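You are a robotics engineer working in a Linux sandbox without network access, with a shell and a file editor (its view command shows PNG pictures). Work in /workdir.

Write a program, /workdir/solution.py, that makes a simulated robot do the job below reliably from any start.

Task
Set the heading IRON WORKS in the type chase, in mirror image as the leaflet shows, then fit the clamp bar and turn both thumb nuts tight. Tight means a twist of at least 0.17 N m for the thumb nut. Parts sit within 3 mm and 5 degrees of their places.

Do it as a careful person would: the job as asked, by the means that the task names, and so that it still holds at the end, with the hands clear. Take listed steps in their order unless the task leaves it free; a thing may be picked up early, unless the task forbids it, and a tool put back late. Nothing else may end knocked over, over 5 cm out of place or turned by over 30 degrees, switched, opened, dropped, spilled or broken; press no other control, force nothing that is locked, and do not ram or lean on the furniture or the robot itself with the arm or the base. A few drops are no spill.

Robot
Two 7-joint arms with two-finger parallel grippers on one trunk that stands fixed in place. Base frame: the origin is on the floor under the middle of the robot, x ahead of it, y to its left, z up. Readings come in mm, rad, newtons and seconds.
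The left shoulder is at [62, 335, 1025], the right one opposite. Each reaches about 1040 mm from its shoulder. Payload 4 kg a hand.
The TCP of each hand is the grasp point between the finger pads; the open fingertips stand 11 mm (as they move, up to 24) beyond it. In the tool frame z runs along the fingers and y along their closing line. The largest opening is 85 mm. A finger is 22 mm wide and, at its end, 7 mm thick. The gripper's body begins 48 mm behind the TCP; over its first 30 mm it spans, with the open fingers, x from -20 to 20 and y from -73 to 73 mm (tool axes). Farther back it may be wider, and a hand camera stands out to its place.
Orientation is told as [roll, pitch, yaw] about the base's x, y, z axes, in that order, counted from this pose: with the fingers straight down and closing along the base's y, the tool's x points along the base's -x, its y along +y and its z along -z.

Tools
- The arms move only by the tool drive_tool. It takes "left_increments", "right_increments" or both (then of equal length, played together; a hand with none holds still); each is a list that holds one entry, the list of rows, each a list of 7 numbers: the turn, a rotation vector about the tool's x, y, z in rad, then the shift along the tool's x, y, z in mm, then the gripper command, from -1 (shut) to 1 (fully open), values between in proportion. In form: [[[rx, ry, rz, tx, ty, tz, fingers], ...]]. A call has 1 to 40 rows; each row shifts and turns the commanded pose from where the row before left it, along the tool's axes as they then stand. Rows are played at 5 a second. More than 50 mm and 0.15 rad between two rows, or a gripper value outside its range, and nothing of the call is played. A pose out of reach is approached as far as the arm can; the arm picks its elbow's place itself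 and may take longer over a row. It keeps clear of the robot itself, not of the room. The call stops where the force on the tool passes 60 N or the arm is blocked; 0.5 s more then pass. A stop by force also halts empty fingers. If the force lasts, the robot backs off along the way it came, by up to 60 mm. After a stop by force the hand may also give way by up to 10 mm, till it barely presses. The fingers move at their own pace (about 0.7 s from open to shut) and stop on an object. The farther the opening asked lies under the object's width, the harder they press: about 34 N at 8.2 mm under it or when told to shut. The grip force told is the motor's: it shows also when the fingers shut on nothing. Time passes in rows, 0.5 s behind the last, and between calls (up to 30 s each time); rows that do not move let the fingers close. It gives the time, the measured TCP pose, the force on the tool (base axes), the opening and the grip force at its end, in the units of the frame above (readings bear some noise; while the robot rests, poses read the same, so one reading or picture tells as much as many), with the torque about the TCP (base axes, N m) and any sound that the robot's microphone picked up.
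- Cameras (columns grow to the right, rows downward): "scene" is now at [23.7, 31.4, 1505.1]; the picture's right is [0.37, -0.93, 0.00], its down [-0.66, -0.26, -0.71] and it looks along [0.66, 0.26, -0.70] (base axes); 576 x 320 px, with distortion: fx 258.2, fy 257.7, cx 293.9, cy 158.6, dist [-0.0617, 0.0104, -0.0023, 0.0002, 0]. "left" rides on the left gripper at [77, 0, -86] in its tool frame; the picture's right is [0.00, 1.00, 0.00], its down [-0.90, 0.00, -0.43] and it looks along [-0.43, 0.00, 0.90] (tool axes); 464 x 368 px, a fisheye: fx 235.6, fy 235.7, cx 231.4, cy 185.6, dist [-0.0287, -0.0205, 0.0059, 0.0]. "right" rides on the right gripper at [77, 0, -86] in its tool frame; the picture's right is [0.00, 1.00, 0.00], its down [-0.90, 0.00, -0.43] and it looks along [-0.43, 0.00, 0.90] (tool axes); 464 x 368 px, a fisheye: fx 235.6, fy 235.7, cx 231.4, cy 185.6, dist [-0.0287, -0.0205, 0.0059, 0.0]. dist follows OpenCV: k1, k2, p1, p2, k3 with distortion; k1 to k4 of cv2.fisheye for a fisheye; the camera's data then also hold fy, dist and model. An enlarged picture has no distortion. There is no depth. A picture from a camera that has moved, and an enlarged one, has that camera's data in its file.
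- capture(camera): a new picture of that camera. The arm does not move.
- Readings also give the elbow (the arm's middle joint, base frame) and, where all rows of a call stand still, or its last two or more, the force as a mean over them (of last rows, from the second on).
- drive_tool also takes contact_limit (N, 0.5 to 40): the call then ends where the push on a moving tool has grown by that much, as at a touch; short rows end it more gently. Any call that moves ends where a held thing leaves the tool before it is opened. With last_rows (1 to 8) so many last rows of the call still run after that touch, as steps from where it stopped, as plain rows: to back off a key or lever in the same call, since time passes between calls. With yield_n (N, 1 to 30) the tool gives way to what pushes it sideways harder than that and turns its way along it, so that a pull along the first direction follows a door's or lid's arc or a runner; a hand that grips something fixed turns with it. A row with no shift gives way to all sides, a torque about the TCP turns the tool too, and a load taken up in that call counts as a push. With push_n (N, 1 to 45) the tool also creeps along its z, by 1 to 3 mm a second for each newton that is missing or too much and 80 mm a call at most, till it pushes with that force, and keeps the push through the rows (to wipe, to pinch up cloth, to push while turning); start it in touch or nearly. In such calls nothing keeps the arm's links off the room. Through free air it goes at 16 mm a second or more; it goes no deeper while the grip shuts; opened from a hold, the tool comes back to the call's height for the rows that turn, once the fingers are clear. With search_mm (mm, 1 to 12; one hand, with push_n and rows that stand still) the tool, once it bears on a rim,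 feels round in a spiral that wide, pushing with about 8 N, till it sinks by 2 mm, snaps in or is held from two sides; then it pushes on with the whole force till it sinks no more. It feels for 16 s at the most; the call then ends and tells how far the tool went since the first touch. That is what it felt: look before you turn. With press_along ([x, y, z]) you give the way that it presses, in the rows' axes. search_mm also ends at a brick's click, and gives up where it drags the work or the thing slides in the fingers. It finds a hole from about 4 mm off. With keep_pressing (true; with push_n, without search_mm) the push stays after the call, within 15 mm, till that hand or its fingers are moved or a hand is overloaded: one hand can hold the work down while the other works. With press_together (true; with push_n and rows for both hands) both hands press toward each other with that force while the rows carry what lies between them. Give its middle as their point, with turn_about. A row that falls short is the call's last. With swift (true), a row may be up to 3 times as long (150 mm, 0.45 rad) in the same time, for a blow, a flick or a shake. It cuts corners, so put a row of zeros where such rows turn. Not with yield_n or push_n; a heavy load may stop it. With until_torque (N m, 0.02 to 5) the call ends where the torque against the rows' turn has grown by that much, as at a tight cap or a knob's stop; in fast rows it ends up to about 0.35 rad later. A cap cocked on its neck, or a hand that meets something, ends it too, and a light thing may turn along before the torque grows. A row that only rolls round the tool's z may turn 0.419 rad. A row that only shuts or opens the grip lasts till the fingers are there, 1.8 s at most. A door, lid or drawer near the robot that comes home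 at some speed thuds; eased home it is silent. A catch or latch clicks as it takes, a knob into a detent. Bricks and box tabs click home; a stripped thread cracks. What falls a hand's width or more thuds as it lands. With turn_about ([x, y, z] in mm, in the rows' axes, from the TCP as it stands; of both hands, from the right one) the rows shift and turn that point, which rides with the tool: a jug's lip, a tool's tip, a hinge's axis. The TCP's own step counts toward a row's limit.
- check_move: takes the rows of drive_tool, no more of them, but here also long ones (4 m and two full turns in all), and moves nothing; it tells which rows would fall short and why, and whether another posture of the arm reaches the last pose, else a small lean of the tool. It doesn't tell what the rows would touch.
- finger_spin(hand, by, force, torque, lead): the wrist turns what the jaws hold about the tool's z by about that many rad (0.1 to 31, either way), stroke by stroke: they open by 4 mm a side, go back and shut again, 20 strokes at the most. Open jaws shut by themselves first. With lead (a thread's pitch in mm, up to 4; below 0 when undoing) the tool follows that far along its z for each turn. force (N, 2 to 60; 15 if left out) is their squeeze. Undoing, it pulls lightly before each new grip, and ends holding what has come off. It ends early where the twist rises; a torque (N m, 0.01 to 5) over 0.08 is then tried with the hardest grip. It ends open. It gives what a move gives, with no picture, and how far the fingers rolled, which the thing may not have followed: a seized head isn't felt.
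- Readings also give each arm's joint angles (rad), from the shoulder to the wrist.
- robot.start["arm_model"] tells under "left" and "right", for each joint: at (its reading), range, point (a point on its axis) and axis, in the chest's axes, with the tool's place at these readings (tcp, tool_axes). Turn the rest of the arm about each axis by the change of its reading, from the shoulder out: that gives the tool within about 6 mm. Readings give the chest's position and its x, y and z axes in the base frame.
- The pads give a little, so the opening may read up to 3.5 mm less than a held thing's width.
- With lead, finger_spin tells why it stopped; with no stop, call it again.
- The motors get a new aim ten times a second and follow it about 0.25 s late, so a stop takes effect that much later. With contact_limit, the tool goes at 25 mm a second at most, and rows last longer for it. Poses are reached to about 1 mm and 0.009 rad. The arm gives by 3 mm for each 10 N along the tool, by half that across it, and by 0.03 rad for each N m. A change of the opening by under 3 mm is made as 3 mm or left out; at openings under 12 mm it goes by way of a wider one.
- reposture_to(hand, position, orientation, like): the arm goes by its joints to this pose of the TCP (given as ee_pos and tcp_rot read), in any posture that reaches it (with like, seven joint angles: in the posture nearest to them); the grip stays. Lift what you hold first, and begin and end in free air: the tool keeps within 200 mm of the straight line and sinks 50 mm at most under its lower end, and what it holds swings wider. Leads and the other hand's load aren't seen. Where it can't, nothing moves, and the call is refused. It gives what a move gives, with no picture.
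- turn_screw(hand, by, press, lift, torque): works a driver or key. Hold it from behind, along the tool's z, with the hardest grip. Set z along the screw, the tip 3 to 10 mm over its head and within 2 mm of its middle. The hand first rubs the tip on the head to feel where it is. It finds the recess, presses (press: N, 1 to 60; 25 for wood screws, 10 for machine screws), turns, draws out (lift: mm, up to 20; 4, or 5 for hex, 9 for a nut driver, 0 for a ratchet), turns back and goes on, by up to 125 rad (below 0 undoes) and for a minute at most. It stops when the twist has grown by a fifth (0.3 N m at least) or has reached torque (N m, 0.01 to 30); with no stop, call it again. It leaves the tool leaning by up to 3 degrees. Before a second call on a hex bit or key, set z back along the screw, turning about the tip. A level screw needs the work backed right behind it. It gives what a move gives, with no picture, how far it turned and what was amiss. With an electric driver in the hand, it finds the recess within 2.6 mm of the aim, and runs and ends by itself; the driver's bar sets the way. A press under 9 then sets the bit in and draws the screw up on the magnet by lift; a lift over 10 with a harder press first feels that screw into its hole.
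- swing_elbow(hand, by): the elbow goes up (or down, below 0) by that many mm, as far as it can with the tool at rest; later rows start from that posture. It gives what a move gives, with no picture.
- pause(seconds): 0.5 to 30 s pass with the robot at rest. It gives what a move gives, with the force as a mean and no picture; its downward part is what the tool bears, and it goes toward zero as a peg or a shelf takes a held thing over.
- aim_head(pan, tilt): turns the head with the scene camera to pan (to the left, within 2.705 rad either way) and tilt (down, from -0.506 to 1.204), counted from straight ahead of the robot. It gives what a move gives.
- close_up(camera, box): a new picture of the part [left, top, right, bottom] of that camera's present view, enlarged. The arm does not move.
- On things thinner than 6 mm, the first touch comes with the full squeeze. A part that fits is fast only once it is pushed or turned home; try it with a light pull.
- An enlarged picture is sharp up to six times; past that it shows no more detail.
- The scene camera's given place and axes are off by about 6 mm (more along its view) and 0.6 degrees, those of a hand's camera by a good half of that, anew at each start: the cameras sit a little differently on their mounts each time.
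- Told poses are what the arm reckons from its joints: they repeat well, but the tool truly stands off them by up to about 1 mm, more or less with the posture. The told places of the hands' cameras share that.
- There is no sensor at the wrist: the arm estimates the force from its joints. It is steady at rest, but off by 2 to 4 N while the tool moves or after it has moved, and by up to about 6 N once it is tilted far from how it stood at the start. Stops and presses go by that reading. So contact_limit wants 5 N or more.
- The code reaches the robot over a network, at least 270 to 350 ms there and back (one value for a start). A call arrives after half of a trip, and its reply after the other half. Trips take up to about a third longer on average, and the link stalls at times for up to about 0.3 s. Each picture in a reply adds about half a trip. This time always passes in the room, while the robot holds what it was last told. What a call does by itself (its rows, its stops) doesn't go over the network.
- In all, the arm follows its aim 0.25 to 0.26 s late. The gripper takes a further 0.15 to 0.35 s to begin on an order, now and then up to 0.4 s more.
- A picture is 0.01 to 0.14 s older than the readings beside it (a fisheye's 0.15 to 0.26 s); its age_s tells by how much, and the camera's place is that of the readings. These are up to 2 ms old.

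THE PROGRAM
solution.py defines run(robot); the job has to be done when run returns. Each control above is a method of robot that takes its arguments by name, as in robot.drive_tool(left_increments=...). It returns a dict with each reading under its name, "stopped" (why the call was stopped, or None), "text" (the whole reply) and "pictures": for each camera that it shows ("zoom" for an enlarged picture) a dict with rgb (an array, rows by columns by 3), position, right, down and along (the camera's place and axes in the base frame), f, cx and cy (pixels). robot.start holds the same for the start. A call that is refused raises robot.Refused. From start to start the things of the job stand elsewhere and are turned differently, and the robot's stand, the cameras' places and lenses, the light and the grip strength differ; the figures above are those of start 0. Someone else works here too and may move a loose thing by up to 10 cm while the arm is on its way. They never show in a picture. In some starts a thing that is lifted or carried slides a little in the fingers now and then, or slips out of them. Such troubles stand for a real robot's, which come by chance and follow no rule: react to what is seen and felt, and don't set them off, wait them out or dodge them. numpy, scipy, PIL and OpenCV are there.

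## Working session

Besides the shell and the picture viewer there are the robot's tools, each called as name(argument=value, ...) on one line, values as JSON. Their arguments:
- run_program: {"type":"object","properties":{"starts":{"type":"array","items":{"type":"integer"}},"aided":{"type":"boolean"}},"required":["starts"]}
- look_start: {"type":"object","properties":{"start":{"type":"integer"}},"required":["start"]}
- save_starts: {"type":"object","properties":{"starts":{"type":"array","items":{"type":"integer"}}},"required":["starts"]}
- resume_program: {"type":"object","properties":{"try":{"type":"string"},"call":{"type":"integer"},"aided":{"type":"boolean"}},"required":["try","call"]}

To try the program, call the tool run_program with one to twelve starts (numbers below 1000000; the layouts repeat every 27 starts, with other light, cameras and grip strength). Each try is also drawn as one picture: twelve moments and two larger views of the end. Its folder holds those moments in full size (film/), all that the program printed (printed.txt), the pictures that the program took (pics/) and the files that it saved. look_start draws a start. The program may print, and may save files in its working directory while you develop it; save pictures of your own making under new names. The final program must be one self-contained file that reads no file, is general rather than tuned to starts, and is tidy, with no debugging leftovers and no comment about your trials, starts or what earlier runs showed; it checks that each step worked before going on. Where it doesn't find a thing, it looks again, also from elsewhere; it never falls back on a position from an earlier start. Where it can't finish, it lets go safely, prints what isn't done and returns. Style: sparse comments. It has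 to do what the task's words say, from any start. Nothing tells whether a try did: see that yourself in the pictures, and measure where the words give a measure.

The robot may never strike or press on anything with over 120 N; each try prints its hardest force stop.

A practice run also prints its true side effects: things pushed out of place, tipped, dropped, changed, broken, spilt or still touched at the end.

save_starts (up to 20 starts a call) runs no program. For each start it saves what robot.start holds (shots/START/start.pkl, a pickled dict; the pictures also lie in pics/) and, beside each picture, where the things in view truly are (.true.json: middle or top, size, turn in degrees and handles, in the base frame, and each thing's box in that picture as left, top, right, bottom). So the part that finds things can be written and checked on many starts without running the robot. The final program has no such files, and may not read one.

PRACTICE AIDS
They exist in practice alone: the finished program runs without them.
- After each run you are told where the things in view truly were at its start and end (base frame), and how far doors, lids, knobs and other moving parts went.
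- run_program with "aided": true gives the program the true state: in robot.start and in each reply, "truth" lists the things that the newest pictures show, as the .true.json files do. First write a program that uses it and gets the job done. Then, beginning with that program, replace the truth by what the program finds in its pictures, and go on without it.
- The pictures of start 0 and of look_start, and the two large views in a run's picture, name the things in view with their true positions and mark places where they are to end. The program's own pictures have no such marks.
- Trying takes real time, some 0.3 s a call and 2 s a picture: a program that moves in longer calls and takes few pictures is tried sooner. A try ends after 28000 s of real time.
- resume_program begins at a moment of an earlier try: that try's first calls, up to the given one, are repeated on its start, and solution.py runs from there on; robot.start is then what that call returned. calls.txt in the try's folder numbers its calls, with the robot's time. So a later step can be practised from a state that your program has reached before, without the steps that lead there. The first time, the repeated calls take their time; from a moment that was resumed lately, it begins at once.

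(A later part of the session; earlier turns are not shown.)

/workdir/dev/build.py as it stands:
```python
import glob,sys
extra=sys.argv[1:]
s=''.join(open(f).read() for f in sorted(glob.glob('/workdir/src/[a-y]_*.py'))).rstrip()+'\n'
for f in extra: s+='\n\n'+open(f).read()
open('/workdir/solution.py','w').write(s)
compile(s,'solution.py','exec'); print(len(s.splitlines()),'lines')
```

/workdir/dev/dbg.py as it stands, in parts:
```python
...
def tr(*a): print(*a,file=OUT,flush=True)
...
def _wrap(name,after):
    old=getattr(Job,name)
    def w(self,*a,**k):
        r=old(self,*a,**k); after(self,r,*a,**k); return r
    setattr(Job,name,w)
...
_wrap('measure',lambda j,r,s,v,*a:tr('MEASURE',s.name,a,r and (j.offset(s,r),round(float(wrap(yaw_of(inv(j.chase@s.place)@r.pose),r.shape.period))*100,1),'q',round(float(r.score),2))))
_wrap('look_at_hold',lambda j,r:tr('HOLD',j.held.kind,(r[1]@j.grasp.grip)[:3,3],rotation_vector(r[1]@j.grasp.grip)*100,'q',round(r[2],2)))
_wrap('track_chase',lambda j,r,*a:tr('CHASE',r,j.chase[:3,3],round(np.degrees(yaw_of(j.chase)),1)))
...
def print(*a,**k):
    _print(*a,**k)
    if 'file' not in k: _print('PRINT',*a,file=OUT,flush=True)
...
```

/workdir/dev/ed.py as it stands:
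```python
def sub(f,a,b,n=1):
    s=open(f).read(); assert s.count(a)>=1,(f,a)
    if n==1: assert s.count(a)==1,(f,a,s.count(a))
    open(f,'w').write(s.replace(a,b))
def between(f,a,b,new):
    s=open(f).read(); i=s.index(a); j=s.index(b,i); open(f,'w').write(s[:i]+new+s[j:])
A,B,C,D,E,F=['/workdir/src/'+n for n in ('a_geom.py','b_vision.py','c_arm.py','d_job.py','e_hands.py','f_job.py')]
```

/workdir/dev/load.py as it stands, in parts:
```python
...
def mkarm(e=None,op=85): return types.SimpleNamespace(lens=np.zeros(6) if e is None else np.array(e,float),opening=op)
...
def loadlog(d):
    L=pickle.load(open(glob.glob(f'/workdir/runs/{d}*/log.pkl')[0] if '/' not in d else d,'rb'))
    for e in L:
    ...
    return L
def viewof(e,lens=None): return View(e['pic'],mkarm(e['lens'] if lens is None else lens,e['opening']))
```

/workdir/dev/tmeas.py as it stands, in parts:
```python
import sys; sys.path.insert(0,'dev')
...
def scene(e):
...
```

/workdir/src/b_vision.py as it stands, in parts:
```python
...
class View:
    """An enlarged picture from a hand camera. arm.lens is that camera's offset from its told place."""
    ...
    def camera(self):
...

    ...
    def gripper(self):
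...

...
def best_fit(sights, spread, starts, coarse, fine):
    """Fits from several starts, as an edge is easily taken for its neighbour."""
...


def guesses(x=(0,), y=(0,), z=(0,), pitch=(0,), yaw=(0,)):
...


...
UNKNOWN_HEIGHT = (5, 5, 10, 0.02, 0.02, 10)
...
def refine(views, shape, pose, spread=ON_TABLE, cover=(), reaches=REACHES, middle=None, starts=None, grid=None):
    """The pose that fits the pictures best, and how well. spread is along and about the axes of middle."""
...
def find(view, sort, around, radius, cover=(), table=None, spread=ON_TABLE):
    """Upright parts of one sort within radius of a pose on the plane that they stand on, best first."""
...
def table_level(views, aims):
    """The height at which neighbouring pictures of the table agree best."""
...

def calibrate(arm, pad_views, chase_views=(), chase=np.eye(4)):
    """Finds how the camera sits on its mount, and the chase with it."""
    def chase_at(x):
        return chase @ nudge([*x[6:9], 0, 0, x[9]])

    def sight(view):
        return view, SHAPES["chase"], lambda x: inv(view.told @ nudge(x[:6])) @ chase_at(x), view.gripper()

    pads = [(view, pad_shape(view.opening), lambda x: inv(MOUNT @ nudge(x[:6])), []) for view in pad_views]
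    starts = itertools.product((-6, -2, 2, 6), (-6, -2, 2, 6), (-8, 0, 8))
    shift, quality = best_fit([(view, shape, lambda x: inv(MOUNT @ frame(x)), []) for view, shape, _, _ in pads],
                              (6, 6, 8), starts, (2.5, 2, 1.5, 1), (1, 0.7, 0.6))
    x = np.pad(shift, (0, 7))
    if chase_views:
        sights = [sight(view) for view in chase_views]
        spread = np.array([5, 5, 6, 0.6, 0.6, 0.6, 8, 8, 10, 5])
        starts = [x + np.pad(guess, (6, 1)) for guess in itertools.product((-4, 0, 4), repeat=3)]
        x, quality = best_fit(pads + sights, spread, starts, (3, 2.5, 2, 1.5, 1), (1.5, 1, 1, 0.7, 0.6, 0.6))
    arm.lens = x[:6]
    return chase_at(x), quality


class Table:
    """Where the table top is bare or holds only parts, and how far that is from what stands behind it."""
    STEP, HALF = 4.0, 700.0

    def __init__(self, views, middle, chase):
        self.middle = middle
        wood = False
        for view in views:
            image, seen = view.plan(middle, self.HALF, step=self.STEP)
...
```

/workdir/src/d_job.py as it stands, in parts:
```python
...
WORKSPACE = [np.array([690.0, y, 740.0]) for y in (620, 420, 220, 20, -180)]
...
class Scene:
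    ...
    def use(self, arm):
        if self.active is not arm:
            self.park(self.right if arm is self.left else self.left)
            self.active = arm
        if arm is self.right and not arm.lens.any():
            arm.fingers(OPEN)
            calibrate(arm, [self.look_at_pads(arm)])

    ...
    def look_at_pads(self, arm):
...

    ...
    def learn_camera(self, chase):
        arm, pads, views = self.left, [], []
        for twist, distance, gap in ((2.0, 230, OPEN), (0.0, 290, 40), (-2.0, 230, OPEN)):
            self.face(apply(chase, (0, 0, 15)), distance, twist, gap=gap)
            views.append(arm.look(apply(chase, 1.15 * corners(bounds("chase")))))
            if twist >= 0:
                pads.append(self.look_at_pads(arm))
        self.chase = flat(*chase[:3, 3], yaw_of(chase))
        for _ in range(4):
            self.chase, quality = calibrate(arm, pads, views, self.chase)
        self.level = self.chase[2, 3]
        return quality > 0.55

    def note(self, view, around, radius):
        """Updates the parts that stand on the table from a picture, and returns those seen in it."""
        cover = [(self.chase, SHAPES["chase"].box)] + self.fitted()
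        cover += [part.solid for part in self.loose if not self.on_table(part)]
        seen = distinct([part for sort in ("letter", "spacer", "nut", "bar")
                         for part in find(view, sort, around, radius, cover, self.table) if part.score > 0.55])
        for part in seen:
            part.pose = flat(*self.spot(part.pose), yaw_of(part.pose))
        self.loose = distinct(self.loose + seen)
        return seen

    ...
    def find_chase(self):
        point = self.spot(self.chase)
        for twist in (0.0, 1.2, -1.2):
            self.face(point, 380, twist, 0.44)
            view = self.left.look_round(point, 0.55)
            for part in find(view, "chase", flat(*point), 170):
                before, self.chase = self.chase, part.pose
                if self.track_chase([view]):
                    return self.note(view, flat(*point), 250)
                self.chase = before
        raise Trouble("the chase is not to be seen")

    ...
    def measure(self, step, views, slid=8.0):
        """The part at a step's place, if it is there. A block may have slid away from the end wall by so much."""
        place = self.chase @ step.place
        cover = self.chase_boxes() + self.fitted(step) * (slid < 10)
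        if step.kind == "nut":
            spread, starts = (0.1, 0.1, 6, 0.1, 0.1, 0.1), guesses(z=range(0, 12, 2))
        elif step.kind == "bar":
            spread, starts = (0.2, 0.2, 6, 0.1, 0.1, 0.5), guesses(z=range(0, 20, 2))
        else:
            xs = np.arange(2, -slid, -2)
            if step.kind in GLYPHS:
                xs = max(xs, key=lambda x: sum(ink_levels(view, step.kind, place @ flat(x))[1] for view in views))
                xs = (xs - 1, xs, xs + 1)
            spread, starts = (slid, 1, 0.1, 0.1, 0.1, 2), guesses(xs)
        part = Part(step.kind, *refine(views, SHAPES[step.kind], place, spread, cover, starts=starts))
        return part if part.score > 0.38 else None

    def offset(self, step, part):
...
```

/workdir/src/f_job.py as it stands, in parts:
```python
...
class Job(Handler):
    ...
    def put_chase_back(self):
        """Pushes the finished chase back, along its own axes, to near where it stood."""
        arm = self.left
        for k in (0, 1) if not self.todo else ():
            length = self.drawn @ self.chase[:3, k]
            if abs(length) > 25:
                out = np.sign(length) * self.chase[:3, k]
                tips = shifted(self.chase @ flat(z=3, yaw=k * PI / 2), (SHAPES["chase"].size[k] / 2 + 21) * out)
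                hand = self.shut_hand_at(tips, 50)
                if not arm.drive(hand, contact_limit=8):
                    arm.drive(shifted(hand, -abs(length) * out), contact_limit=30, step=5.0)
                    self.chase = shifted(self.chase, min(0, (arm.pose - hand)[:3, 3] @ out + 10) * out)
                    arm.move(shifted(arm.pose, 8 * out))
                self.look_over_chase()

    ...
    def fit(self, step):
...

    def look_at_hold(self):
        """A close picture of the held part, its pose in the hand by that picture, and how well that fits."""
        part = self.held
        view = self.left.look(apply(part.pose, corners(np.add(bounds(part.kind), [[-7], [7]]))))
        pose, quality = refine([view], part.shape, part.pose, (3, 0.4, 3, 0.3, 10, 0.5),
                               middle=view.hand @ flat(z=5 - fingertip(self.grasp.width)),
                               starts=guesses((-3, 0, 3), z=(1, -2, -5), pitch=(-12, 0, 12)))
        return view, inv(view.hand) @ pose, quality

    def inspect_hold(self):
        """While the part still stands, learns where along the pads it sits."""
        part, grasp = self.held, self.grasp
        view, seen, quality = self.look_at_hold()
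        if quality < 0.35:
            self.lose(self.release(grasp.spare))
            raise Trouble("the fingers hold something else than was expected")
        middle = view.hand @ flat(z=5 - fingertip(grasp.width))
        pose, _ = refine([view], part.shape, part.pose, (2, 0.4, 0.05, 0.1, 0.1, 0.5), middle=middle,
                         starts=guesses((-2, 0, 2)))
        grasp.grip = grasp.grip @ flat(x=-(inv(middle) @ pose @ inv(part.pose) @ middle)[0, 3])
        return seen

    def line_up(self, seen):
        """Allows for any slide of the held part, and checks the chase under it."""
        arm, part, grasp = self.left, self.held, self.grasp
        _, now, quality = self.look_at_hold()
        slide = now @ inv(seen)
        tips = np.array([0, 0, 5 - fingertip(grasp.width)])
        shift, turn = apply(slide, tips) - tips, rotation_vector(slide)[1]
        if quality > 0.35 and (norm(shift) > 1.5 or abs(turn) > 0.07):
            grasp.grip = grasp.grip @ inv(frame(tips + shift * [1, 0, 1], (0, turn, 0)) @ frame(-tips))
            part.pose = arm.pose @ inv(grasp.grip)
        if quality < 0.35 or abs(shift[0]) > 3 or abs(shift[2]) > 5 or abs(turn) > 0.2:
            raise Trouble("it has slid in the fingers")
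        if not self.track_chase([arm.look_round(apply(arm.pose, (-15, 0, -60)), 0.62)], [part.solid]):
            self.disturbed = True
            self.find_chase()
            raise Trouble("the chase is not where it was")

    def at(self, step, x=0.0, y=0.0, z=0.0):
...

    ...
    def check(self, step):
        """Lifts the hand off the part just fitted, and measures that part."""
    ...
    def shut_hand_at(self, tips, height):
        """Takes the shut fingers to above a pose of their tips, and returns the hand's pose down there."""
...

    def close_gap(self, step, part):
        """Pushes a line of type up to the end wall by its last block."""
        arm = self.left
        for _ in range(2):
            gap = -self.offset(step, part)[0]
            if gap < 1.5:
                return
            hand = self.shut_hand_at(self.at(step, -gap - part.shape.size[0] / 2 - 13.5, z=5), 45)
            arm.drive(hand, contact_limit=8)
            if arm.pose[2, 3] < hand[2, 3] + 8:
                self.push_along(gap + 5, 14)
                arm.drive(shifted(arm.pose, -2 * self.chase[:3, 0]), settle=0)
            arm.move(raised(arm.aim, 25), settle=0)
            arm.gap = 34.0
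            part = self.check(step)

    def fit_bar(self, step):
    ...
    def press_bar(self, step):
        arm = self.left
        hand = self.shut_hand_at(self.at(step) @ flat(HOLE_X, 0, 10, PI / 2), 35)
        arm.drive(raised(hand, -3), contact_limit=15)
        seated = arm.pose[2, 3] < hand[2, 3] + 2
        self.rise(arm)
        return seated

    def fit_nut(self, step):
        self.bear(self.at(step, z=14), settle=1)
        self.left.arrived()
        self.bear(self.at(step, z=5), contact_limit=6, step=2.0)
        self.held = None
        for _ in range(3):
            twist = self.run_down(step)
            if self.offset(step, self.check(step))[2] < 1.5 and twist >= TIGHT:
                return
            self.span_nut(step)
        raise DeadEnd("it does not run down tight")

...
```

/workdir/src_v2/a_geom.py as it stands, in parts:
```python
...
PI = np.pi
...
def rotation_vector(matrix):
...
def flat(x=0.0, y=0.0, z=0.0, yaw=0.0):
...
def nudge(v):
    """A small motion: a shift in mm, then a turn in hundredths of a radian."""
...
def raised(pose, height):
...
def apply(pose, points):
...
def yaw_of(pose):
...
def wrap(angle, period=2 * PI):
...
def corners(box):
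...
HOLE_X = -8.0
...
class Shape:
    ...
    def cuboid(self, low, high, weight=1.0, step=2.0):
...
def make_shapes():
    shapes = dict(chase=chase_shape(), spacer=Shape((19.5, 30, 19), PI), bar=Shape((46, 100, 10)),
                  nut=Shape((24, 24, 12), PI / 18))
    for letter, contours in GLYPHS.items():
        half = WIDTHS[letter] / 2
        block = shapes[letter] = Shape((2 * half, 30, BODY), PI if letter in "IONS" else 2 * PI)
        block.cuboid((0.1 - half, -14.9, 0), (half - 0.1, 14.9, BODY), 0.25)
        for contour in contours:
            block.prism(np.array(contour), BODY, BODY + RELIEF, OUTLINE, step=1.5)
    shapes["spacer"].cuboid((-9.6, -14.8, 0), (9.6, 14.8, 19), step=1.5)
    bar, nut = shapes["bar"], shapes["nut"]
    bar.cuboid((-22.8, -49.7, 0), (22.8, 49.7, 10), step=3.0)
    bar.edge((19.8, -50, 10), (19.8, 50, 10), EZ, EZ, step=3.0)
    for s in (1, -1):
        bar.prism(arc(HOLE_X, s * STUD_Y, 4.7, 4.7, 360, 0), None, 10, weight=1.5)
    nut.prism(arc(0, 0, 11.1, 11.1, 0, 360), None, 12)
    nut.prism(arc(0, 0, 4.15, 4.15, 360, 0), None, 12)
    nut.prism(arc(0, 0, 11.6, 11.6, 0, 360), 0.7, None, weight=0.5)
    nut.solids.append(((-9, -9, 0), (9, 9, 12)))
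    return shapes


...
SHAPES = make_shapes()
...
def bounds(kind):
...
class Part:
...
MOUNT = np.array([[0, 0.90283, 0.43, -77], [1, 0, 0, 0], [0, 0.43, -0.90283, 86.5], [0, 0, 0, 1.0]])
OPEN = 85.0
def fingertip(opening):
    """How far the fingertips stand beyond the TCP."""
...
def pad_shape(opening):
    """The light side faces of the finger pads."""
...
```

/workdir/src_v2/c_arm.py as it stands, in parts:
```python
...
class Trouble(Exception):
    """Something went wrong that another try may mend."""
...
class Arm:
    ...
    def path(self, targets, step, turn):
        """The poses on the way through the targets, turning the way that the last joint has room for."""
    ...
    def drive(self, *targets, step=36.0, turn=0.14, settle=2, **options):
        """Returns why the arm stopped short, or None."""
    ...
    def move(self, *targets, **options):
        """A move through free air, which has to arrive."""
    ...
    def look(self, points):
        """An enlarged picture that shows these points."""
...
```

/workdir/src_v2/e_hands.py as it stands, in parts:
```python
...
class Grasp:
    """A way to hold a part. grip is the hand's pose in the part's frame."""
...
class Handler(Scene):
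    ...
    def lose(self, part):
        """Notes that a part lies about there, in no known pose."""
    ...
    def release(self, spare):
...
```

View /tmp/a.png

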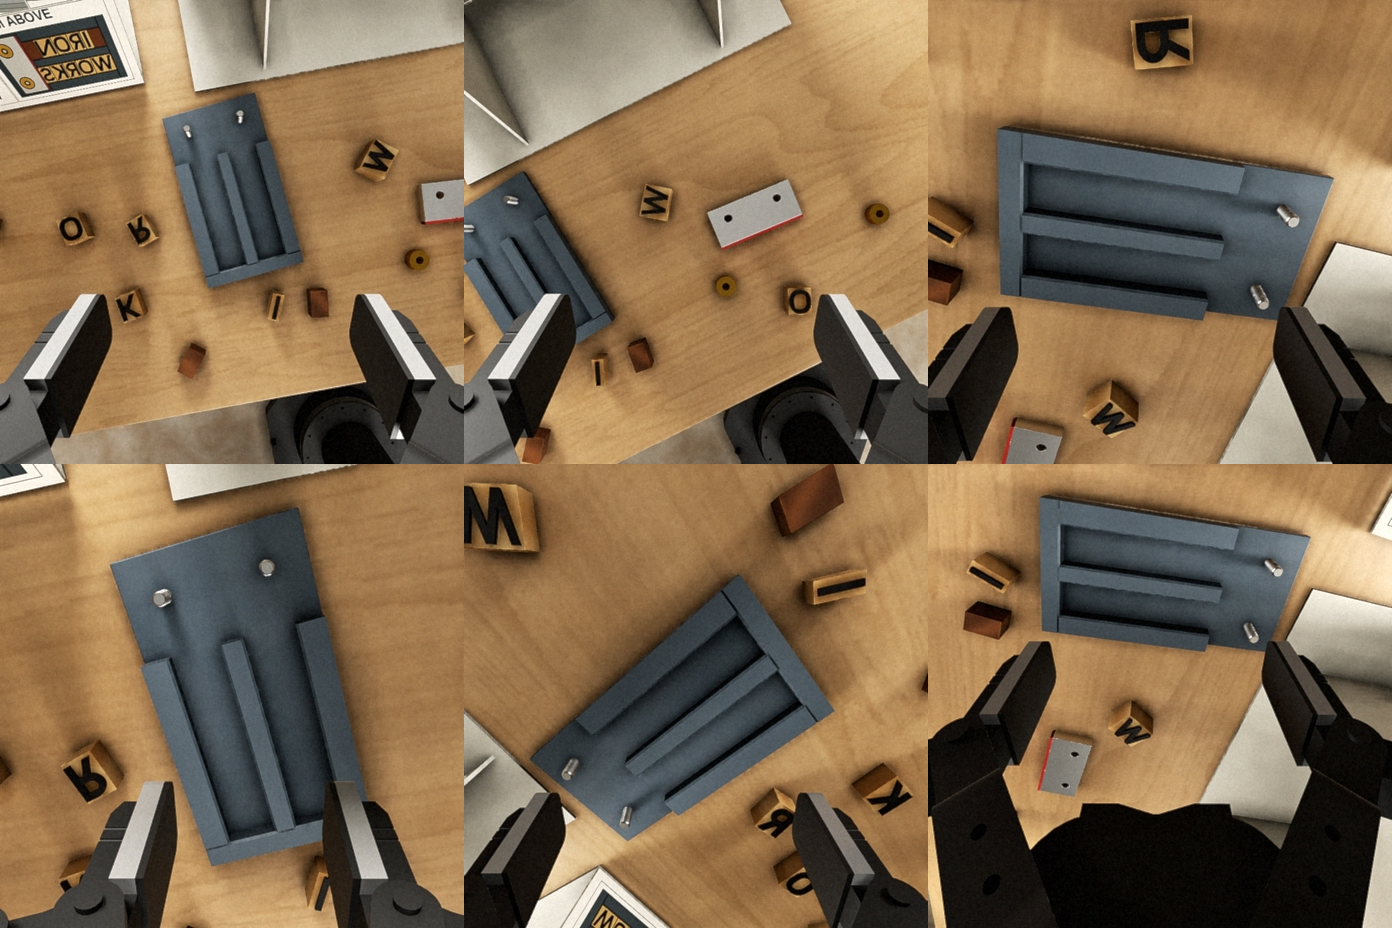

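```bash
cd /workdir && python - <<'EOF'
import sys; sys.path.insert(0,'dev')
from ed import *
between(D,'''        self.chase = flat(*chase[:3, 3], yaw_of(chase))
        for _ in range(4):''','''    def note(self''','''        fits = [calibrate_with_chase(arm, pads, views, flat(*chase[:3, 3], yaw_of(chase) + turn)) for turn in (0, PI)]
        quality, arm.lens, self.chase = max(fits, key=lambda fit: fit[0])
        self.level = self.chase[2, 3]
        return quality > 0.62

''')
sub(D,"calibrate_with_chase(arm, pads, views, ","calibrate(pads, views, ")
sub(D,"calibrate(arm, [self.look_at_pads(arm)])","arm.lens = lens_by_pads([self.look_at_pads(arm)])")
between(B,'def calibrate(','class Table','''def pad_sights(views):
    return [(view, pad_shape(view.opening), lambda x: inv(MOUNT @ nudge(np.pad(x, (0, 3)))), []) for view in views]


def lens_by_pads(views):
    """Roughly how a camera sits on its mount, by where it sees the finger pads."""
    starts = itertools.product((-6, -2, 2, 6), (-6, -2, 2, 6), (-8, 0, 8))
    return np.pad(best_fit(pad_sights(views), (6, 6, 8), starts, (2.5, 2, 1.5, 1), (1, 0.7, 0.6))[0], (0, 3))


def calibrate(pad_views, chase_views, chase):
    """Fits how the camera sits on its mount together with the chase's pose; returns the quality and both."""
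    def chase_at(x):
        return chase @ nudge([*x[6:9], 0, 0, x[9]])

    def sight(view):
        return view, SHAPES["chase"], lambda x: inv(view.told @ nudge(x)) @ chase_at(x), view.gripper()

    sights = pad_sights(pad_views) + [sight(view) for view in chase_views]
    rough = lens_by_pads(pad_views)
    starts = [np.array([*rough, *shift, 0]) for shift in itertools.product((-4, 0, 4), repeat=3)]
    for _ in range(4):
        x, quality = best_fit(sights, (5, 5, 6, 0.6, 0.6, 0.6, 8, 8, 10, 5), starts, (3, 2.5, 2, 1.5, 1),
                              (1.5, 1, 1, 0.7, 0.6, 0.6))
        chase = chase_at(x)
    return quality, x[:6], chase


''')
sub(D,'''                before, self.chase = self.chase, part.pose
''','''                before = self.chase
                self.chase = flat(*part.pose[:3, 3], yaw_of(before) + wrap(yaw_of(part.pose) - yaw_of(before), PI))
''')
# bar
sub(A,"bar.cuboid((-22.8, -49.7, 0), (22.8, 49.7, 10), step=3.0)","bar.cuboid((-23, -50, 0), (23, 50, 10), step=3.0)")
sub(D,'''spread, starts = (0.2, 0.2, 6, 0.1, 0.1, 0.5), guesses(z=range(0, 20, 2))''','''spread, starts = (1, 1, 0.1, 0.1, 0.1, 1), guesses()''')
between(F,'''        part = self.check(step)
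        if self.offset(step, part)[2] > 2 and not self.press_bar(step):''','''    def fit_nut(''','''        hand = self.shut_hand_at(self.at(step) @ flat(HOLE_X, 0, 10, PI / 2), 35)
        arm.drive(raised(hand, -3), contact_limit=15)
        seated = arm.pose[2, 3] < hand[2, 3] + 2
        arm.move(raised(arm.aim, 20), settle=0)
        arm.gap = OPEN
        if not seated:
            self.lose(Part(step.kind, self.at(step)))
            raise Trouble("it does not sit flat")
        self.check(step)

''')
sub(F,'''flat(z=3, yaw=k * PI / 2)''','''flat(z=4, yaw=k * PI / 2)''')
sub(F,'''contact_limit=30, step=5.0)''','''contact_limit=40, step=2.0)''')
between(F,'''    def look_at_hold(self):''','''        slide = now @ inv(seen)''','''    def look_at_hold(self):
        part = self.held
        return self.left.look(apply(part.pose, corners(np.add(bounds(part.kind), [[-7], [7]]))))

    def pose_in_hand(self, view, pose, spread=(3, 0.4, 3, 0.3, 10, 0.5), **how):
        """The held part's pose in the hand's frame by a picture, starting from such a pose, and how well it fits."""
        middle = view.hand @ flat(z=5 - fingertip(self.grasp.width))
        pose, quality = refine([view], self.held.shape, view.hand @ pose, spread, middle=middle, **how)
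        return inv(view.hand) @ pose, quality

    def inspect_hold(self):
        """While the part still stands, learns where along the pads it sits, and how it looks there."""
        view = self.look_at_hold()
        expected = inv(view.hand) @ self.held.pose
        standing, _ = self.pose_in_hand(view, expected, (2, 0.4, 0.05, 0.1, 0.1, 0.5), starts=guesses((-2, 0, 2)))
        seen, quality = self.pose_in_hand(view, standing, starts=guesses(z=(0, -1.5)))
        if quality < 0.35:
            self.lose(self.release(self.grasp.spare))
            raise Trouble("the fingers hold something else than was expected")
        self.grasp.grip = self.grasp.grip @ flat(x=(expected - standing)[0, 3])
        return seen

    def line_up(self, seen):
        """Allows for any slide of the held part, and checks the chase under it."""
        arm, part, grasp = self.left, self.held, self.grasp
        view = self.look_at_hold()
        same = self.pose_in_hand(view, seen, starts=guesses())
        other = self.pose_in_hand(view, seen, starts=guesses((-3, 0, 3), z=(1, -2, -5), pitch=(-12, 0, 12)))
        now, quality = other if other[1] > same[1] + 0.04 else same
''')
sub('/workdir/dev/dbg.py',"""_wrap('look_at_hold',lambda j,r:tr('HOLD',j.held.kind,(r[1]@j.grasp.grip)[:3,3],rotation_vector(r[1]@j.grasp.grip)*100,'q',round(r[2],2)))""","""_wrap('pose_in_hand',lambda j,r,*a,**k:tr('HOLD',j.held.kind,(r[0]@j.grasp.grip)[:3,3],rotation_vector(r[0]@j.grasp.grip)*100,'q',round(r[1],2)))""")
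EOF
cat > dev/thold.py <<'EOF'
import sys; sys.path.insert(0,'dev')
from tmeas import *
for d in sys.argv[1:]:
    L=loadlog(d); print(d)
    for i,e in enumerate(L):
        if e['tag'].startswith('look_at_hold<inspect') and i+1<len(L) and L[i+1]['tag'].startswith('look_at_hold<line_up'):
            j=scene(e); k,g=e['held']; w=dict(bar=46,nut=24).get(k,30); v=viewof(e); j.grasp=Grasp(None,g,w,12); j.held=Part(k,v.hand@inv(g))
            expected=inv(g); st,q0=j.pose_in_hand(v,expected,(2,.4,.05,.1,.1,.5),starts=guesses((-2,0,2))); seen,q1=j.pose_in_hand(v,st,starts=guesses(z=(0,-1.5)))
            v2=viewof(L[i+1]); same=j.pose_in_hand(v2,seen,starts=guesses()); other=j.pose_in_hand(v2,seen,starts=guesses((-3,0,3),z=(1,-2,-5),pitch=(-12,0,12)))
            tips=np.array([0,0,5-fingertip(w)])
            def sl(p,r=seen): s=p@inv(r); return np.array([*(apply(s,tips)-tips)[[0,2]],100*rotation_vector(s)[1]]).round(1)
            print(i,k[:3],'dx',round((st-expected)[0,3],1),round(q0,2),'seen',sl(seen,st),round(q1,2),'same',sl(same[0]),round(same[1],2),'other',sl(other[0]),round(other[1],2),'<<<' if other[1]>same[1]+.04 or norm(sl(same[0])[:2])>1.5 or abs(sl(same[0])[2])>7 else '')
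EOF
python dev/thold.py 017_start118 017_start133 016_start52 > /tmp/o1 & python dev/thold.py 017_start120 017_start125 016_start37 > /tmp/o2; wait; cat /tmp/o1 /tmp/o2
```

```text
017_start118
29 spa dx -0.1 0.75 seen [ 1.1 -1.4 -0.3] 0.86 same [ 0.7 -0.9  1.9] 0.92 other [ 0.7 -0.9  1.9] 0.92 
34 I dx 0.2 0.71 seen [ 0.4 -0.4  0.9] 0.73 same [ 1.  -1.   2.8] 0.88 other [ 1.  -1.   2.8] 0.88 
37 I dx 0.0 0.71 seen [ 0.8 -0.9  0.4] 0.73 same [ 0.9 -0.8  2.7] 0.88 other [ 0.9 -0.8  2.7] 0.88 
40 I dx -0.9 0.74 seen [ 0.4 -0.5 -0. ] 0.72 same [ 1.2 -1.2  3.2] 0.88 other [ 1.1 -1.1  3.2] 0.88 <<<
43 I dx -0.4 0.76 seen [ 1.2 -1.4  1. ] 0.76 same [ 0.6 -0.6  2.1] 0.88 other [ 0.6 -0.6  2.1] 0.88 
48 R dx -0.1 0.72 seen [ 0.  -0.3  4. ] 0.84 same [ 0.5 -0.6 -0.7] 0.9 other [ 0.5 -0.6 -0.7] 0.9 
53 O dx 0.2 0.85 seen [ 0.4 -0.6  1.2] 0.87 same [ 0.1 -0.  -0.2] 0.88 other [ 0.1 -0.  -0.3] 0.89 
58 N dx -0.2 0.8 seen [ 1.  -1.3  0.4] 0.83 same [ 0.2 -0.  -0.8] 0.84 other [ 0.1  0.1 -0.4] 0.84 
64 spa dx -0.2 0.76 seen [ 1.6 -2.2 -2.4] 0.92 same [ 0.5 -0.2  3. ] 0.89 other [ 0.4 -0.1  3. ] 0.91 
70 W dx 0.6 0.88 seen [-0.   0.   0.2] 0.89 same [ 0.3 -0.3 -0.1] 0.89 other [ 0.3 -0.3 -0.1] 0.89 
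75 O dx -0.2 0.87 seen [ 0.5 -0.7  1.5] 0.87 same [ 0.2 -0.1 -0.6] 0.87 other [ 0.2 -0.1 -0.6] 0.87 
80 R dx 0.1 0.79 seen [ 0.6 -0.8  3.4] 0.83 same [-0.   0.2 -0. ] 0.88 other [-0.   0.2 -0. ] 0.88 
85 K dx -0.6 0.78 seen [ 0.1 -0.1  0.8] 0.8 same [ 0.7 -0.7 -0.2] 0.86 other [ 0.7 -0.7 -0.1] 0.86 
90 S dx -0.7 0.85 seen [-0.3  0.5 -1.7] 0.84 same [ 0.2 -0.   0.3] 0.83 other [ 2.5 -2.1 12.6] 0.84 
98 bar dx -0.1 0.73 seen [ 0.3 -1.5  0.6] 0.94 same [-0.1  0.1  0.2] 0.92 other [-0.   0.  -0.1] 0.94 
103 nut dx -0.4 0.89 seen [-0.3  0.4 -1. ] 0.89 same [ 0.1 -0.  -0.4] 0.89 other [ 0.1 -0.  -0.4] 0.89 
110 nut dx -0.1 0.89 seen [-0.6  0.8 -0.6] 0.89 same [ 0.2 -0.2 -0.5] 0.89 other [ 0.2 -0.2 -0.5] 0.89 
017_start133
19 spa dx 0.0 0.83 seen [ 1.3 -1.6  1.7] 0.9 same [ 0.5 -0.7 -0.6] 0.91 other [ 0.5 -0.7 -0.6] 0.92 
24 I dx -0.0 0.84 seen [ 1.1 -1.3  2.3] 0.88 same [ 0.2 -0.3  0.7] 0.88 other [ 0.2 -0.3  0.7] 0.88 
29 R dx 0.4 0.83 seen [ 0.2 -0.4  3.4] 0.85 same [-0.1  0.2  0.3] 0.91 other [-0.1  0.2  0.3] 0.9 
34 O dx 0.7 0.85 seen [-0.2  0.2  1.1] 0.84 same [0.  0.  0.2] 0.9 other [0.  0.  0.2] 0.9 
39 N dx -0.1 0.84 seen [ 0.3 -0.5  1.2] 0.85 same [-0.1  0.1 -0.2] 0.87 other [-0.   0.1 -0.3] 0.87 
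44 spa dx -0.5 0.76 seen [ 1.1 -1.4  1.6] 0.82 same [ 0.4 -0.4 -1.5] 0.86 other [ 0.5 -1.1 -3.5] 0.89 
50 W dx -0.4 0.89 seen [ 0.2 -0.3  0.1] 0.9 same [ 0.1 -0.1  0.3] 0.89 other [ 0.1 -0.1  0.3] 0.89 
57 O dx 0.1 0.89 seen [ 0.5 -0.8  1.6] 0.91 same [-0.   0.1 -0.4] 0.88 other [-0.   0.1 -0.4] 0.88 
62 R dx 0.1 0.78 seen [ 0.4 -0.8  3.4] 0.87 same [-0.1  0.3 -0. ] 0.89 other [-0.1  0.3 -0. ] 0.89 
68 K dx 0.4 0.83 seen [ 0.7 -0.8  1.7] 0.87 same [-0.1  0.1 -0. ] 0.83 other [-0.2  0.3  0.3] 0.85 
73 S dx -1.7 0.84 seen [-0.8  1.   0.4] 0.83 same [ 0.4 -0.4 -0.8] 0.84 other [ 0.4 -0.4 -0.8] 0.84 
81 bar dx -0.3 0.78 seen [ 0.1 -0.7  0.3] 0.94 same [-0.   0.2  0.4] 0.87 other [-0.   0.2  0.4] 0.87 
86 nut dx 0.0 0.89 seen [-0.6  0.8  0.1] 0.89 same [ 0.2 -0.1 -1.5] 0.86 other [ 0.2 -0.1 -1.5] 0.86 
91 nut dx -0.3 0.89 seen [-0.2  0.3 -0.7] 0.89 same [ 0.2 -0.2 -0.7] 0.87 other [ 0.2 -0.2 -0.7] 0.87 
016_start52
17 spa dx -0.2 0.68 seen [ 0.8 -1.2 -0.3] 0.77 same [ 1.1 -1.2  1.6] 0.89 other [ 1.1 -1.2  1.6] 0.89 <<<
22 I dx -0.3 0.81 seen [ 1.2 -1.4  2.5] 0.85 same [ 0.3 -0.3  1.1] 0.87 other [ 0.3 -0.4  1.1] 0.87 
27 R dx 0.1 0.57 seen [ 0.9 -1.6  4.1] 0.74 same [-0.1  0.3  0.7] 0.87 other [-0.1  0.3  0.7] 0.87 
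32 O dx 0.1 0.79 seen [ 0.1 -0.2  1.3] 0.79 same [ 0.2 -0.1  0.1] 0.85 other [ 0.2 -0.1  0.2] 0.85 
40 N dx -0.4 0.7 seen [ 0.9 -1.3  1.1] 0.73 same [-0.3  0.5  0. ] 0.81 other [-0.3  0.5  0. ] 0.82 
45 spa dx 0.0 0.69 seen [ 1.1 -1.2  2.4] 0.66 same [ 1.1 -1.5 -0.8] 0.77 other [ 1.1 -1.5 -0.8] 0.78 <<<
51 W dx -0.3 0.78 seen [ 0.8 -1.1  0.5] 0.79 same [0.  0.  0.5] 0.86 other [ 0.  -0.   0.4] 0.87 
58 O dx -0.6 0.78 seen [ 1.1 -1.5  1.7] 0.88 same [-0.1  0.3  0.1] 0.82 other [-0.1  0.3  0.1] 0.82 
63 R dx 0.4 0.61 seen [ 0.8 -1.5  4.2] 0.77 same [-0.3  0.6 -0. ] 0.83 other [-0.3  0.6 -0. ] 0.83 
69 K dx 0.8 0.76 seen [ 1.2 -1.5  1.5] 0.8 same [-0.1  0.3  0.5] 0.78 other [-0.2  0.3  0.6] 0.78 
74 S dx -0.3 0.68 seen [ 0.  -0.  -1.2] 0.69 same [ 0.2 -0.1  0.7] 0.78 other [ 0.2 -0.1  1. ] 0.79 
82 bar dx -0.6 0.72 seen [ 0.1 -0.7  0.9] 0.83 same [0.1 0.2 0.6] 0.81 other [0.1 0.2 0.6] 0.82 
89 nut dx 0.1 0.89 seen [ 0.1 -0.1  0.2] 0.89 same [ 0.   0.1 -1. ] 0.87 other [ 0.   0.1 -0.9] 0.87 
94 nut dx 0.3 0.89 seen [-0.3  0.4  0.3] 0.89 same [ 0.2 -0.1 -0.9] 0.86 other [ 0.2 -0.1 -0.9] 0.86 
017_start120
21 spa dx -0.4 0.78 seen [ 1.2 -1.8 -1.6] 0.85 same [ 0.4 -0.3  2. ] 0.91 other [ 0.5 -0.3  2. ] 0.91 
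26 I dx -0.2 0.84 seen [ 1.3 -2.1  2.7] 0.88 same [-0.1  0.3 -0.7] 0.87 other [-0.1  0.3 -0.7] 0.87 
31 R dx -0.3 0.74 seen [ 1.1 -1.8  2.5] 0.88 same [-0.  -0.1  0.2] 0.88 other [-0.  -0.1  0.2] 0.88 
36 O dx -0.5 0.84 seen [ 0.7 -1.   0.8] 0.85 same [-0.   0.1  0.1] 0.88 other [-0.   0.1  0.1] 0.88 
41 N dx -0.2 0.77 seen [ 0.8 -1.1  0.6] 0.81 same [ 0.1 -0.1 -0.7] 0.88 other [ 0.1 -0.  -0.7] 0.88 
46 spa dx -0.5 0.63 seen [ 1.5 -2.4  0.7] 0.9 same [ 0.2 -0.3 -2.2] 0.93 other [ 0.2 -0.3 -2.2] 0.93 
55 W dx -0.5 0.87 seen [ 0.9 -1.2 -0.2] 0.89 same [-0.1  0.1 -0.1] 0.84 other [-0.   0.1 -0.3] 0.85 
61 O dx 0.1 0.86 seen [-0.   0.   0.7] 0.86 same [ 0. -0. -0.] 0.89 other [ 0. -0. -0.] 0.89 
67 R dx 0.1 0.72 seen [ 0.8 -1.5  3.6] 0.87 same [ 0.1 -0.1 -0.6] 0.88 other [ 0.1 -0.  -0.5] 0.89 
72 K dx 0.0 0.79 seen [ 0.8 -1.3  1.1] 0.85 same [-0.2  0.3 -0.2] 0.88 other [-0.2  0.3 -0.1] 0.88 
78 S dx -0.4 0.79 seen [-0.1  0.3 -1.4] 0.78 same [-0.1  0.2 -0.4] 0.84 other [-0.1  0.2 -0.3] 0.85 
86 bar dx 0.8 0.64 seen [ 0.3 -1.4  0.3] 0.96 same [ 0.  -0.2 -0.3] 0.96 other [ 0.  -0.2 -0.3] 0.96 
91 nut dx -0.1 0.87 seen [-0.   0.1 -0.8] 0.87 same [ 0.1 -0.  -0.3] 0.85 other [ 0.1 -0.  -0.3] 0.85 
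97 nut dx -0.3 0.89 seen [-0.   0.1 -0.8] 0.89 same [ 0.1 -0.2 -0.4] 0.86 other [ 0.1 -0.2 -0.4] 0.86 
017_start125
18 spa dx -0.3 0.72 seen [ 1.3 -1.7 -1.2] 0.88 same [ 0.7 -0.5  2.4] 0.87 other [ 0.7 -0.5  2.4] 0.89 
23 I dx -0.6 0.84 seen [ 0.8 -1.3  2.1] 0.86 same [-0.  -0.   0.1] 0.87 other [ 0.  -0.1  0.1] 0.88 
28 R dx -0.7 0.77 seen [ 1.6 -1.8  2.9] 0.92 same [-0.   0.1 -0.4] 0.91 other [-0.   0.1 -0.3] 0.91 
33 O dx -0.5 0.89 seen [ 0.7 -1.   1. ] 0.87 same [-0.   0.1  0.1] 0.88 other [-0.   0.1  0.1] 0.88 
39 N dx -0.4 0.79 seen [ 0.6 -0.8  0.9] 0.79 same [ 0.3 -0.3 -1. ] 0.87 other [ 0.3 -0.3 -1. ] 0.87 
45 spa dx -0.5 0.68 seen [ 1.5 -1.6  2.3] 0.79 same [ 0.8 -1.  -1.1] 0.89 other [ 0.9 -1.  -1.1] 0.89 
50 W dx 0.3 0.85 seen [ 0.3 -0.3 -0.5] 0.85 same [-0.1  0.1  0.1] 0.84 other [-0.1  0.2  0.1] 0.84 
56 O dx -0.0 0.87 seen [ 0.5 -0.7  0.9] 0.88 same [-0.1  0.2  0.1] 0.86 other [-0.1  0.2  0.1] 0.86 
61 R dx 0.0 0.73 seen [ 0.9 -1.5  3.9] 0.84 same [ 0.1 -0.1 -0.9] 0.89 other [ 0.1 -0.1 -0.7] 0.89 
66 K dx -0.2 0.81 seen [ 0.6 -0.9  1.2] 0.84 same [ 0.   0.  -0.1] 0.86 other [ 0.   0.  -0.1] 0.87 
71 S dx -0.0 0.83 seen [-0.3  0.5 -1.4] 0.84 same [ 0.  -0.1  0.3] 0.85 other [ 0.  -0.1  0.4] 0.86 
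84 bar dx -0.5 0.82 seen [ 0.4 -0.8 -0.3] 0.94 same [-0.   0.1  0. ] 0.92 other [-0.  0. -0.] 0.93 
89 nut dx 0.3 0.89 seen [-0.6  0.8 -0.8] 0.89 same [ 0.1 -0.1 -0.4] 0.88 other [ 0.1 -0.1 -0.4] 0.88 
94 nut dx -0.7 0.89 seen [-0.3  0.4 -0.7] 0.89 same [ 0.1 -0.  -0.3] 0.85 other [ 0.1 -0.  -0.4] 0.85 
016_start37
17 spa dx -0.5 0.71 seen [ 1.9 -2.7  0.6] 0.9 same [-0.  -0.1  0.3] 0.8 other [ 0.  -0.1  0.4] 0.83 
22 I dx -0.2 0.68 seen [ 1.3 -1.4  1.9] 0.72 same [ 0.1 -0.2  0.8] 0.86 other [ 0.1 -0.2  0.8] 0.86 
27 R dx 0.1 0.61 seen [ 0.7 -1.2  4.2] 0.77 same [-0.1  0.3  0. ] 0.85 other [-0.1  0.3  0. ] 0.85 
32 O dx 0.0 0.81 seen [ 0.4 -0.5  0.8] 0.83 same [ 0.1 -0.1 -0.4] 0.85 other [ 0.1 -0.1 -0.4] 0.85 
37 N dx -0.1 0.74 seen [ 0.5 -0.8  1.3] 0.75 same [ 0.2 -0.1 -1. ] 0.79 other [ 0.3 -0.2 -1.3] 0.8 
42 spa dx -2.1 0.64 seen [ 2.  -2.7 -1.9] 0.91 same [ 0.1 -0.2  0.3] 0.87 other [ 0.2 -0.3  0.3] 0.87 
48 W dx -0.7 0.84 seen [ 0.9 -1.2 -0.1] 0.84 same [ 0.1 -0.1  0.4] 0.84 other [ 0.1 -0.1  0.4] 0.84 
53 O dx 0.4 0.81 seen [ 0.5 -0.7  1.1] 0.8 same [0.  0.  0.1] 0.85 other [0.  0.  0.1] 0.85 
58 R dx 0.6 0.72 seen [ 0.2 -0.4  4.4] 0.85 same [ 0.4 -0.5 -1.1] 0.84 other [ 0.4 -0.5 -1.1] 0.84 
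67 K dx 0.1 0.77 seen [ 1.  -1.2  0.6] 0.77 same [ 0.1 -0.1  0.7] 0.81 other [ 0.1 -0.1  0.7] 0.81 
72 S dx -1.2 0.77 seen [ 0.  -0.  -0.7] 0.77 same [0.  0.1 0.2] 0.8 other [0.  0.1 0.2] 0.81 
80 bar dx -1.0 0.65 seen [ 0.3 -1.5  0.5] 0.93 same [-0.1  0.2  0.1] 0.86 other [-0.1  0.1  0.1] 0.86 
85 nut dx -0.4 0.88 seen [ 0.1 -0.1 -0.2] 0.88 same [ 0.2 -0.1 -1.4] 0.86 other [ 0.2 -0.1 -1.3] 0.86 
92 nut dx 0.1 0.88 seen [-0.4  0.5 -0.5] 0.88 same [ 0.2 -0.2 -1. ] 0.88 other [ 0.2 -0.2 -1. ] 0.88 
```

```bash
cd /workdir && sed -i 's/norm(shift) > 1.5 or abs(turn) > 0.07/norm(shift) > 1.8 or abs(turn) > 0.07/' src/f_job.py && cat > dev/tcal.py <<'EOF'
import sys; sys.path.insert(0,'dev')
from load import *
for d in sys.argv[1:]:
    L=loadlog(d); arm=mkarm(); 
    def V(e):
        arm.opening=e['opening']; return View(e['pic'],arm)
    sw=[V(e) for e in L[:5]]; pads=[V(e) for e in L[5:10] if e['tag'].startswith('look_at_pads')]; cv=[V(e) for e in L[5:10] if e['tag'].startswith('learn_camera')]
    level=table_level(sw,WORKSPACE)
    def aim(view):
        eye,axis=view.camera[:3,3],view.camera[:3,2]; return flat(*(eye+axis*(level-eye[2])/axis[2]))
    found=[p for v in sw for p in find(v,'chase',aim(v),250,spread=UNKNOWN_HEIGHT)]
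    c=max(found,key=lambda p:p.score).pose; print(d,'level',level,'first',c[:3,3],np.degrees(yaw_of(c)))
    for turn in (0,PI):
        t=time.time(); q,lens,c1=calibrate(pads,cv,flat(*c[:3,3],yaw_of(c)+turn)); print(lens,c1[:3,3],round(np.degrees(yaw_of(c1)),2),round(q,3),round(time.time()-t,1))
EOF
python dev/tcal.py 017_start118 017_start133 016_start52 > /tmp/o1 & python dev/tcal.py 017_start120 017_start125 016_start37 > /tmp/o2; wait; cat /tmp/o1 /tmp/o2; python dev/build.py dev/dbg.py
```

```text
017_start118 level 758.0 first [730.47 211.51 747.63] 5.901669449658059
[ 0.75 -2.33  2.14 -0.41 -0.21 -0.12] [729.17 210.68 739.66] 5.2 0.532 19.7
[ 0.84 -2.12  2.18 -0.23 -0.25 -0.06] [738.75 211.58 739.19] -174.86 0.836 14.6
017_start133 level 758.0 first [729.43 191.99 746.97] 174.4525194255388
[ 4.61 -0.17  4.29  0.07  0.35  0.32] [740.11 184.71 739.7 ] 174.21 0.869 17.5
[ 4.59 -0.3   4.24 -0.06  0.36  0.33] [732.48 185.49 740.08] -5.79 0.589 14.1
016_start52 level 758.0 first [743.79 182.46 747.65] 174.13998122677125
[ 2.53  1.39  5.68 -0.74 -0.35  0.18] [739.65 182.3  739.85] 173.97 0.778 19.7
[ 1.98  1.53  5.09 -0.45  0.01 -0.19] [738.8  183.12 750.17] -5.77 0.346 20.9
017_start120 level 764.0 first [724.47 232.4  753.83] -21.21026080054046
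[-3.04 -0.05  9.75  0.32 -0.02  0.02] [725.29 236.08 740.34] -21.08 0.893 20.3
[-3.18  0.08  9.74  0.44  0.   -0.26] [731.82 233.63 740.07] 159.09 0.555 19.2
017_start125 level 758.0 first [735.9  136.41 748.38] -75.25994043475765
[-1.33 -1.49  7.11 -0.32  0.32 -0.  ] [735.78 136.58 740.5 ] -75.18 0.901 19.0
[-1.15 -1.58  7.05 -0.39  0.23  0.09] [737.15 131.33 740.67] 104.82 0.574 16.5
016_start37 level 752.0 first [738.14 215.85 741.7 ] -173.9936335330158
[ 0.76 -1.84 -5.22 -0.19  0.37  0.18] [740.97 213.47 740.26] -174.56 0.866 14.2
[ 0.96 -1.49 -5.13  0.09  0.31  0.44] [731.54 212.54 739.75] 5.24 0.57 15.7
1974 lines
```

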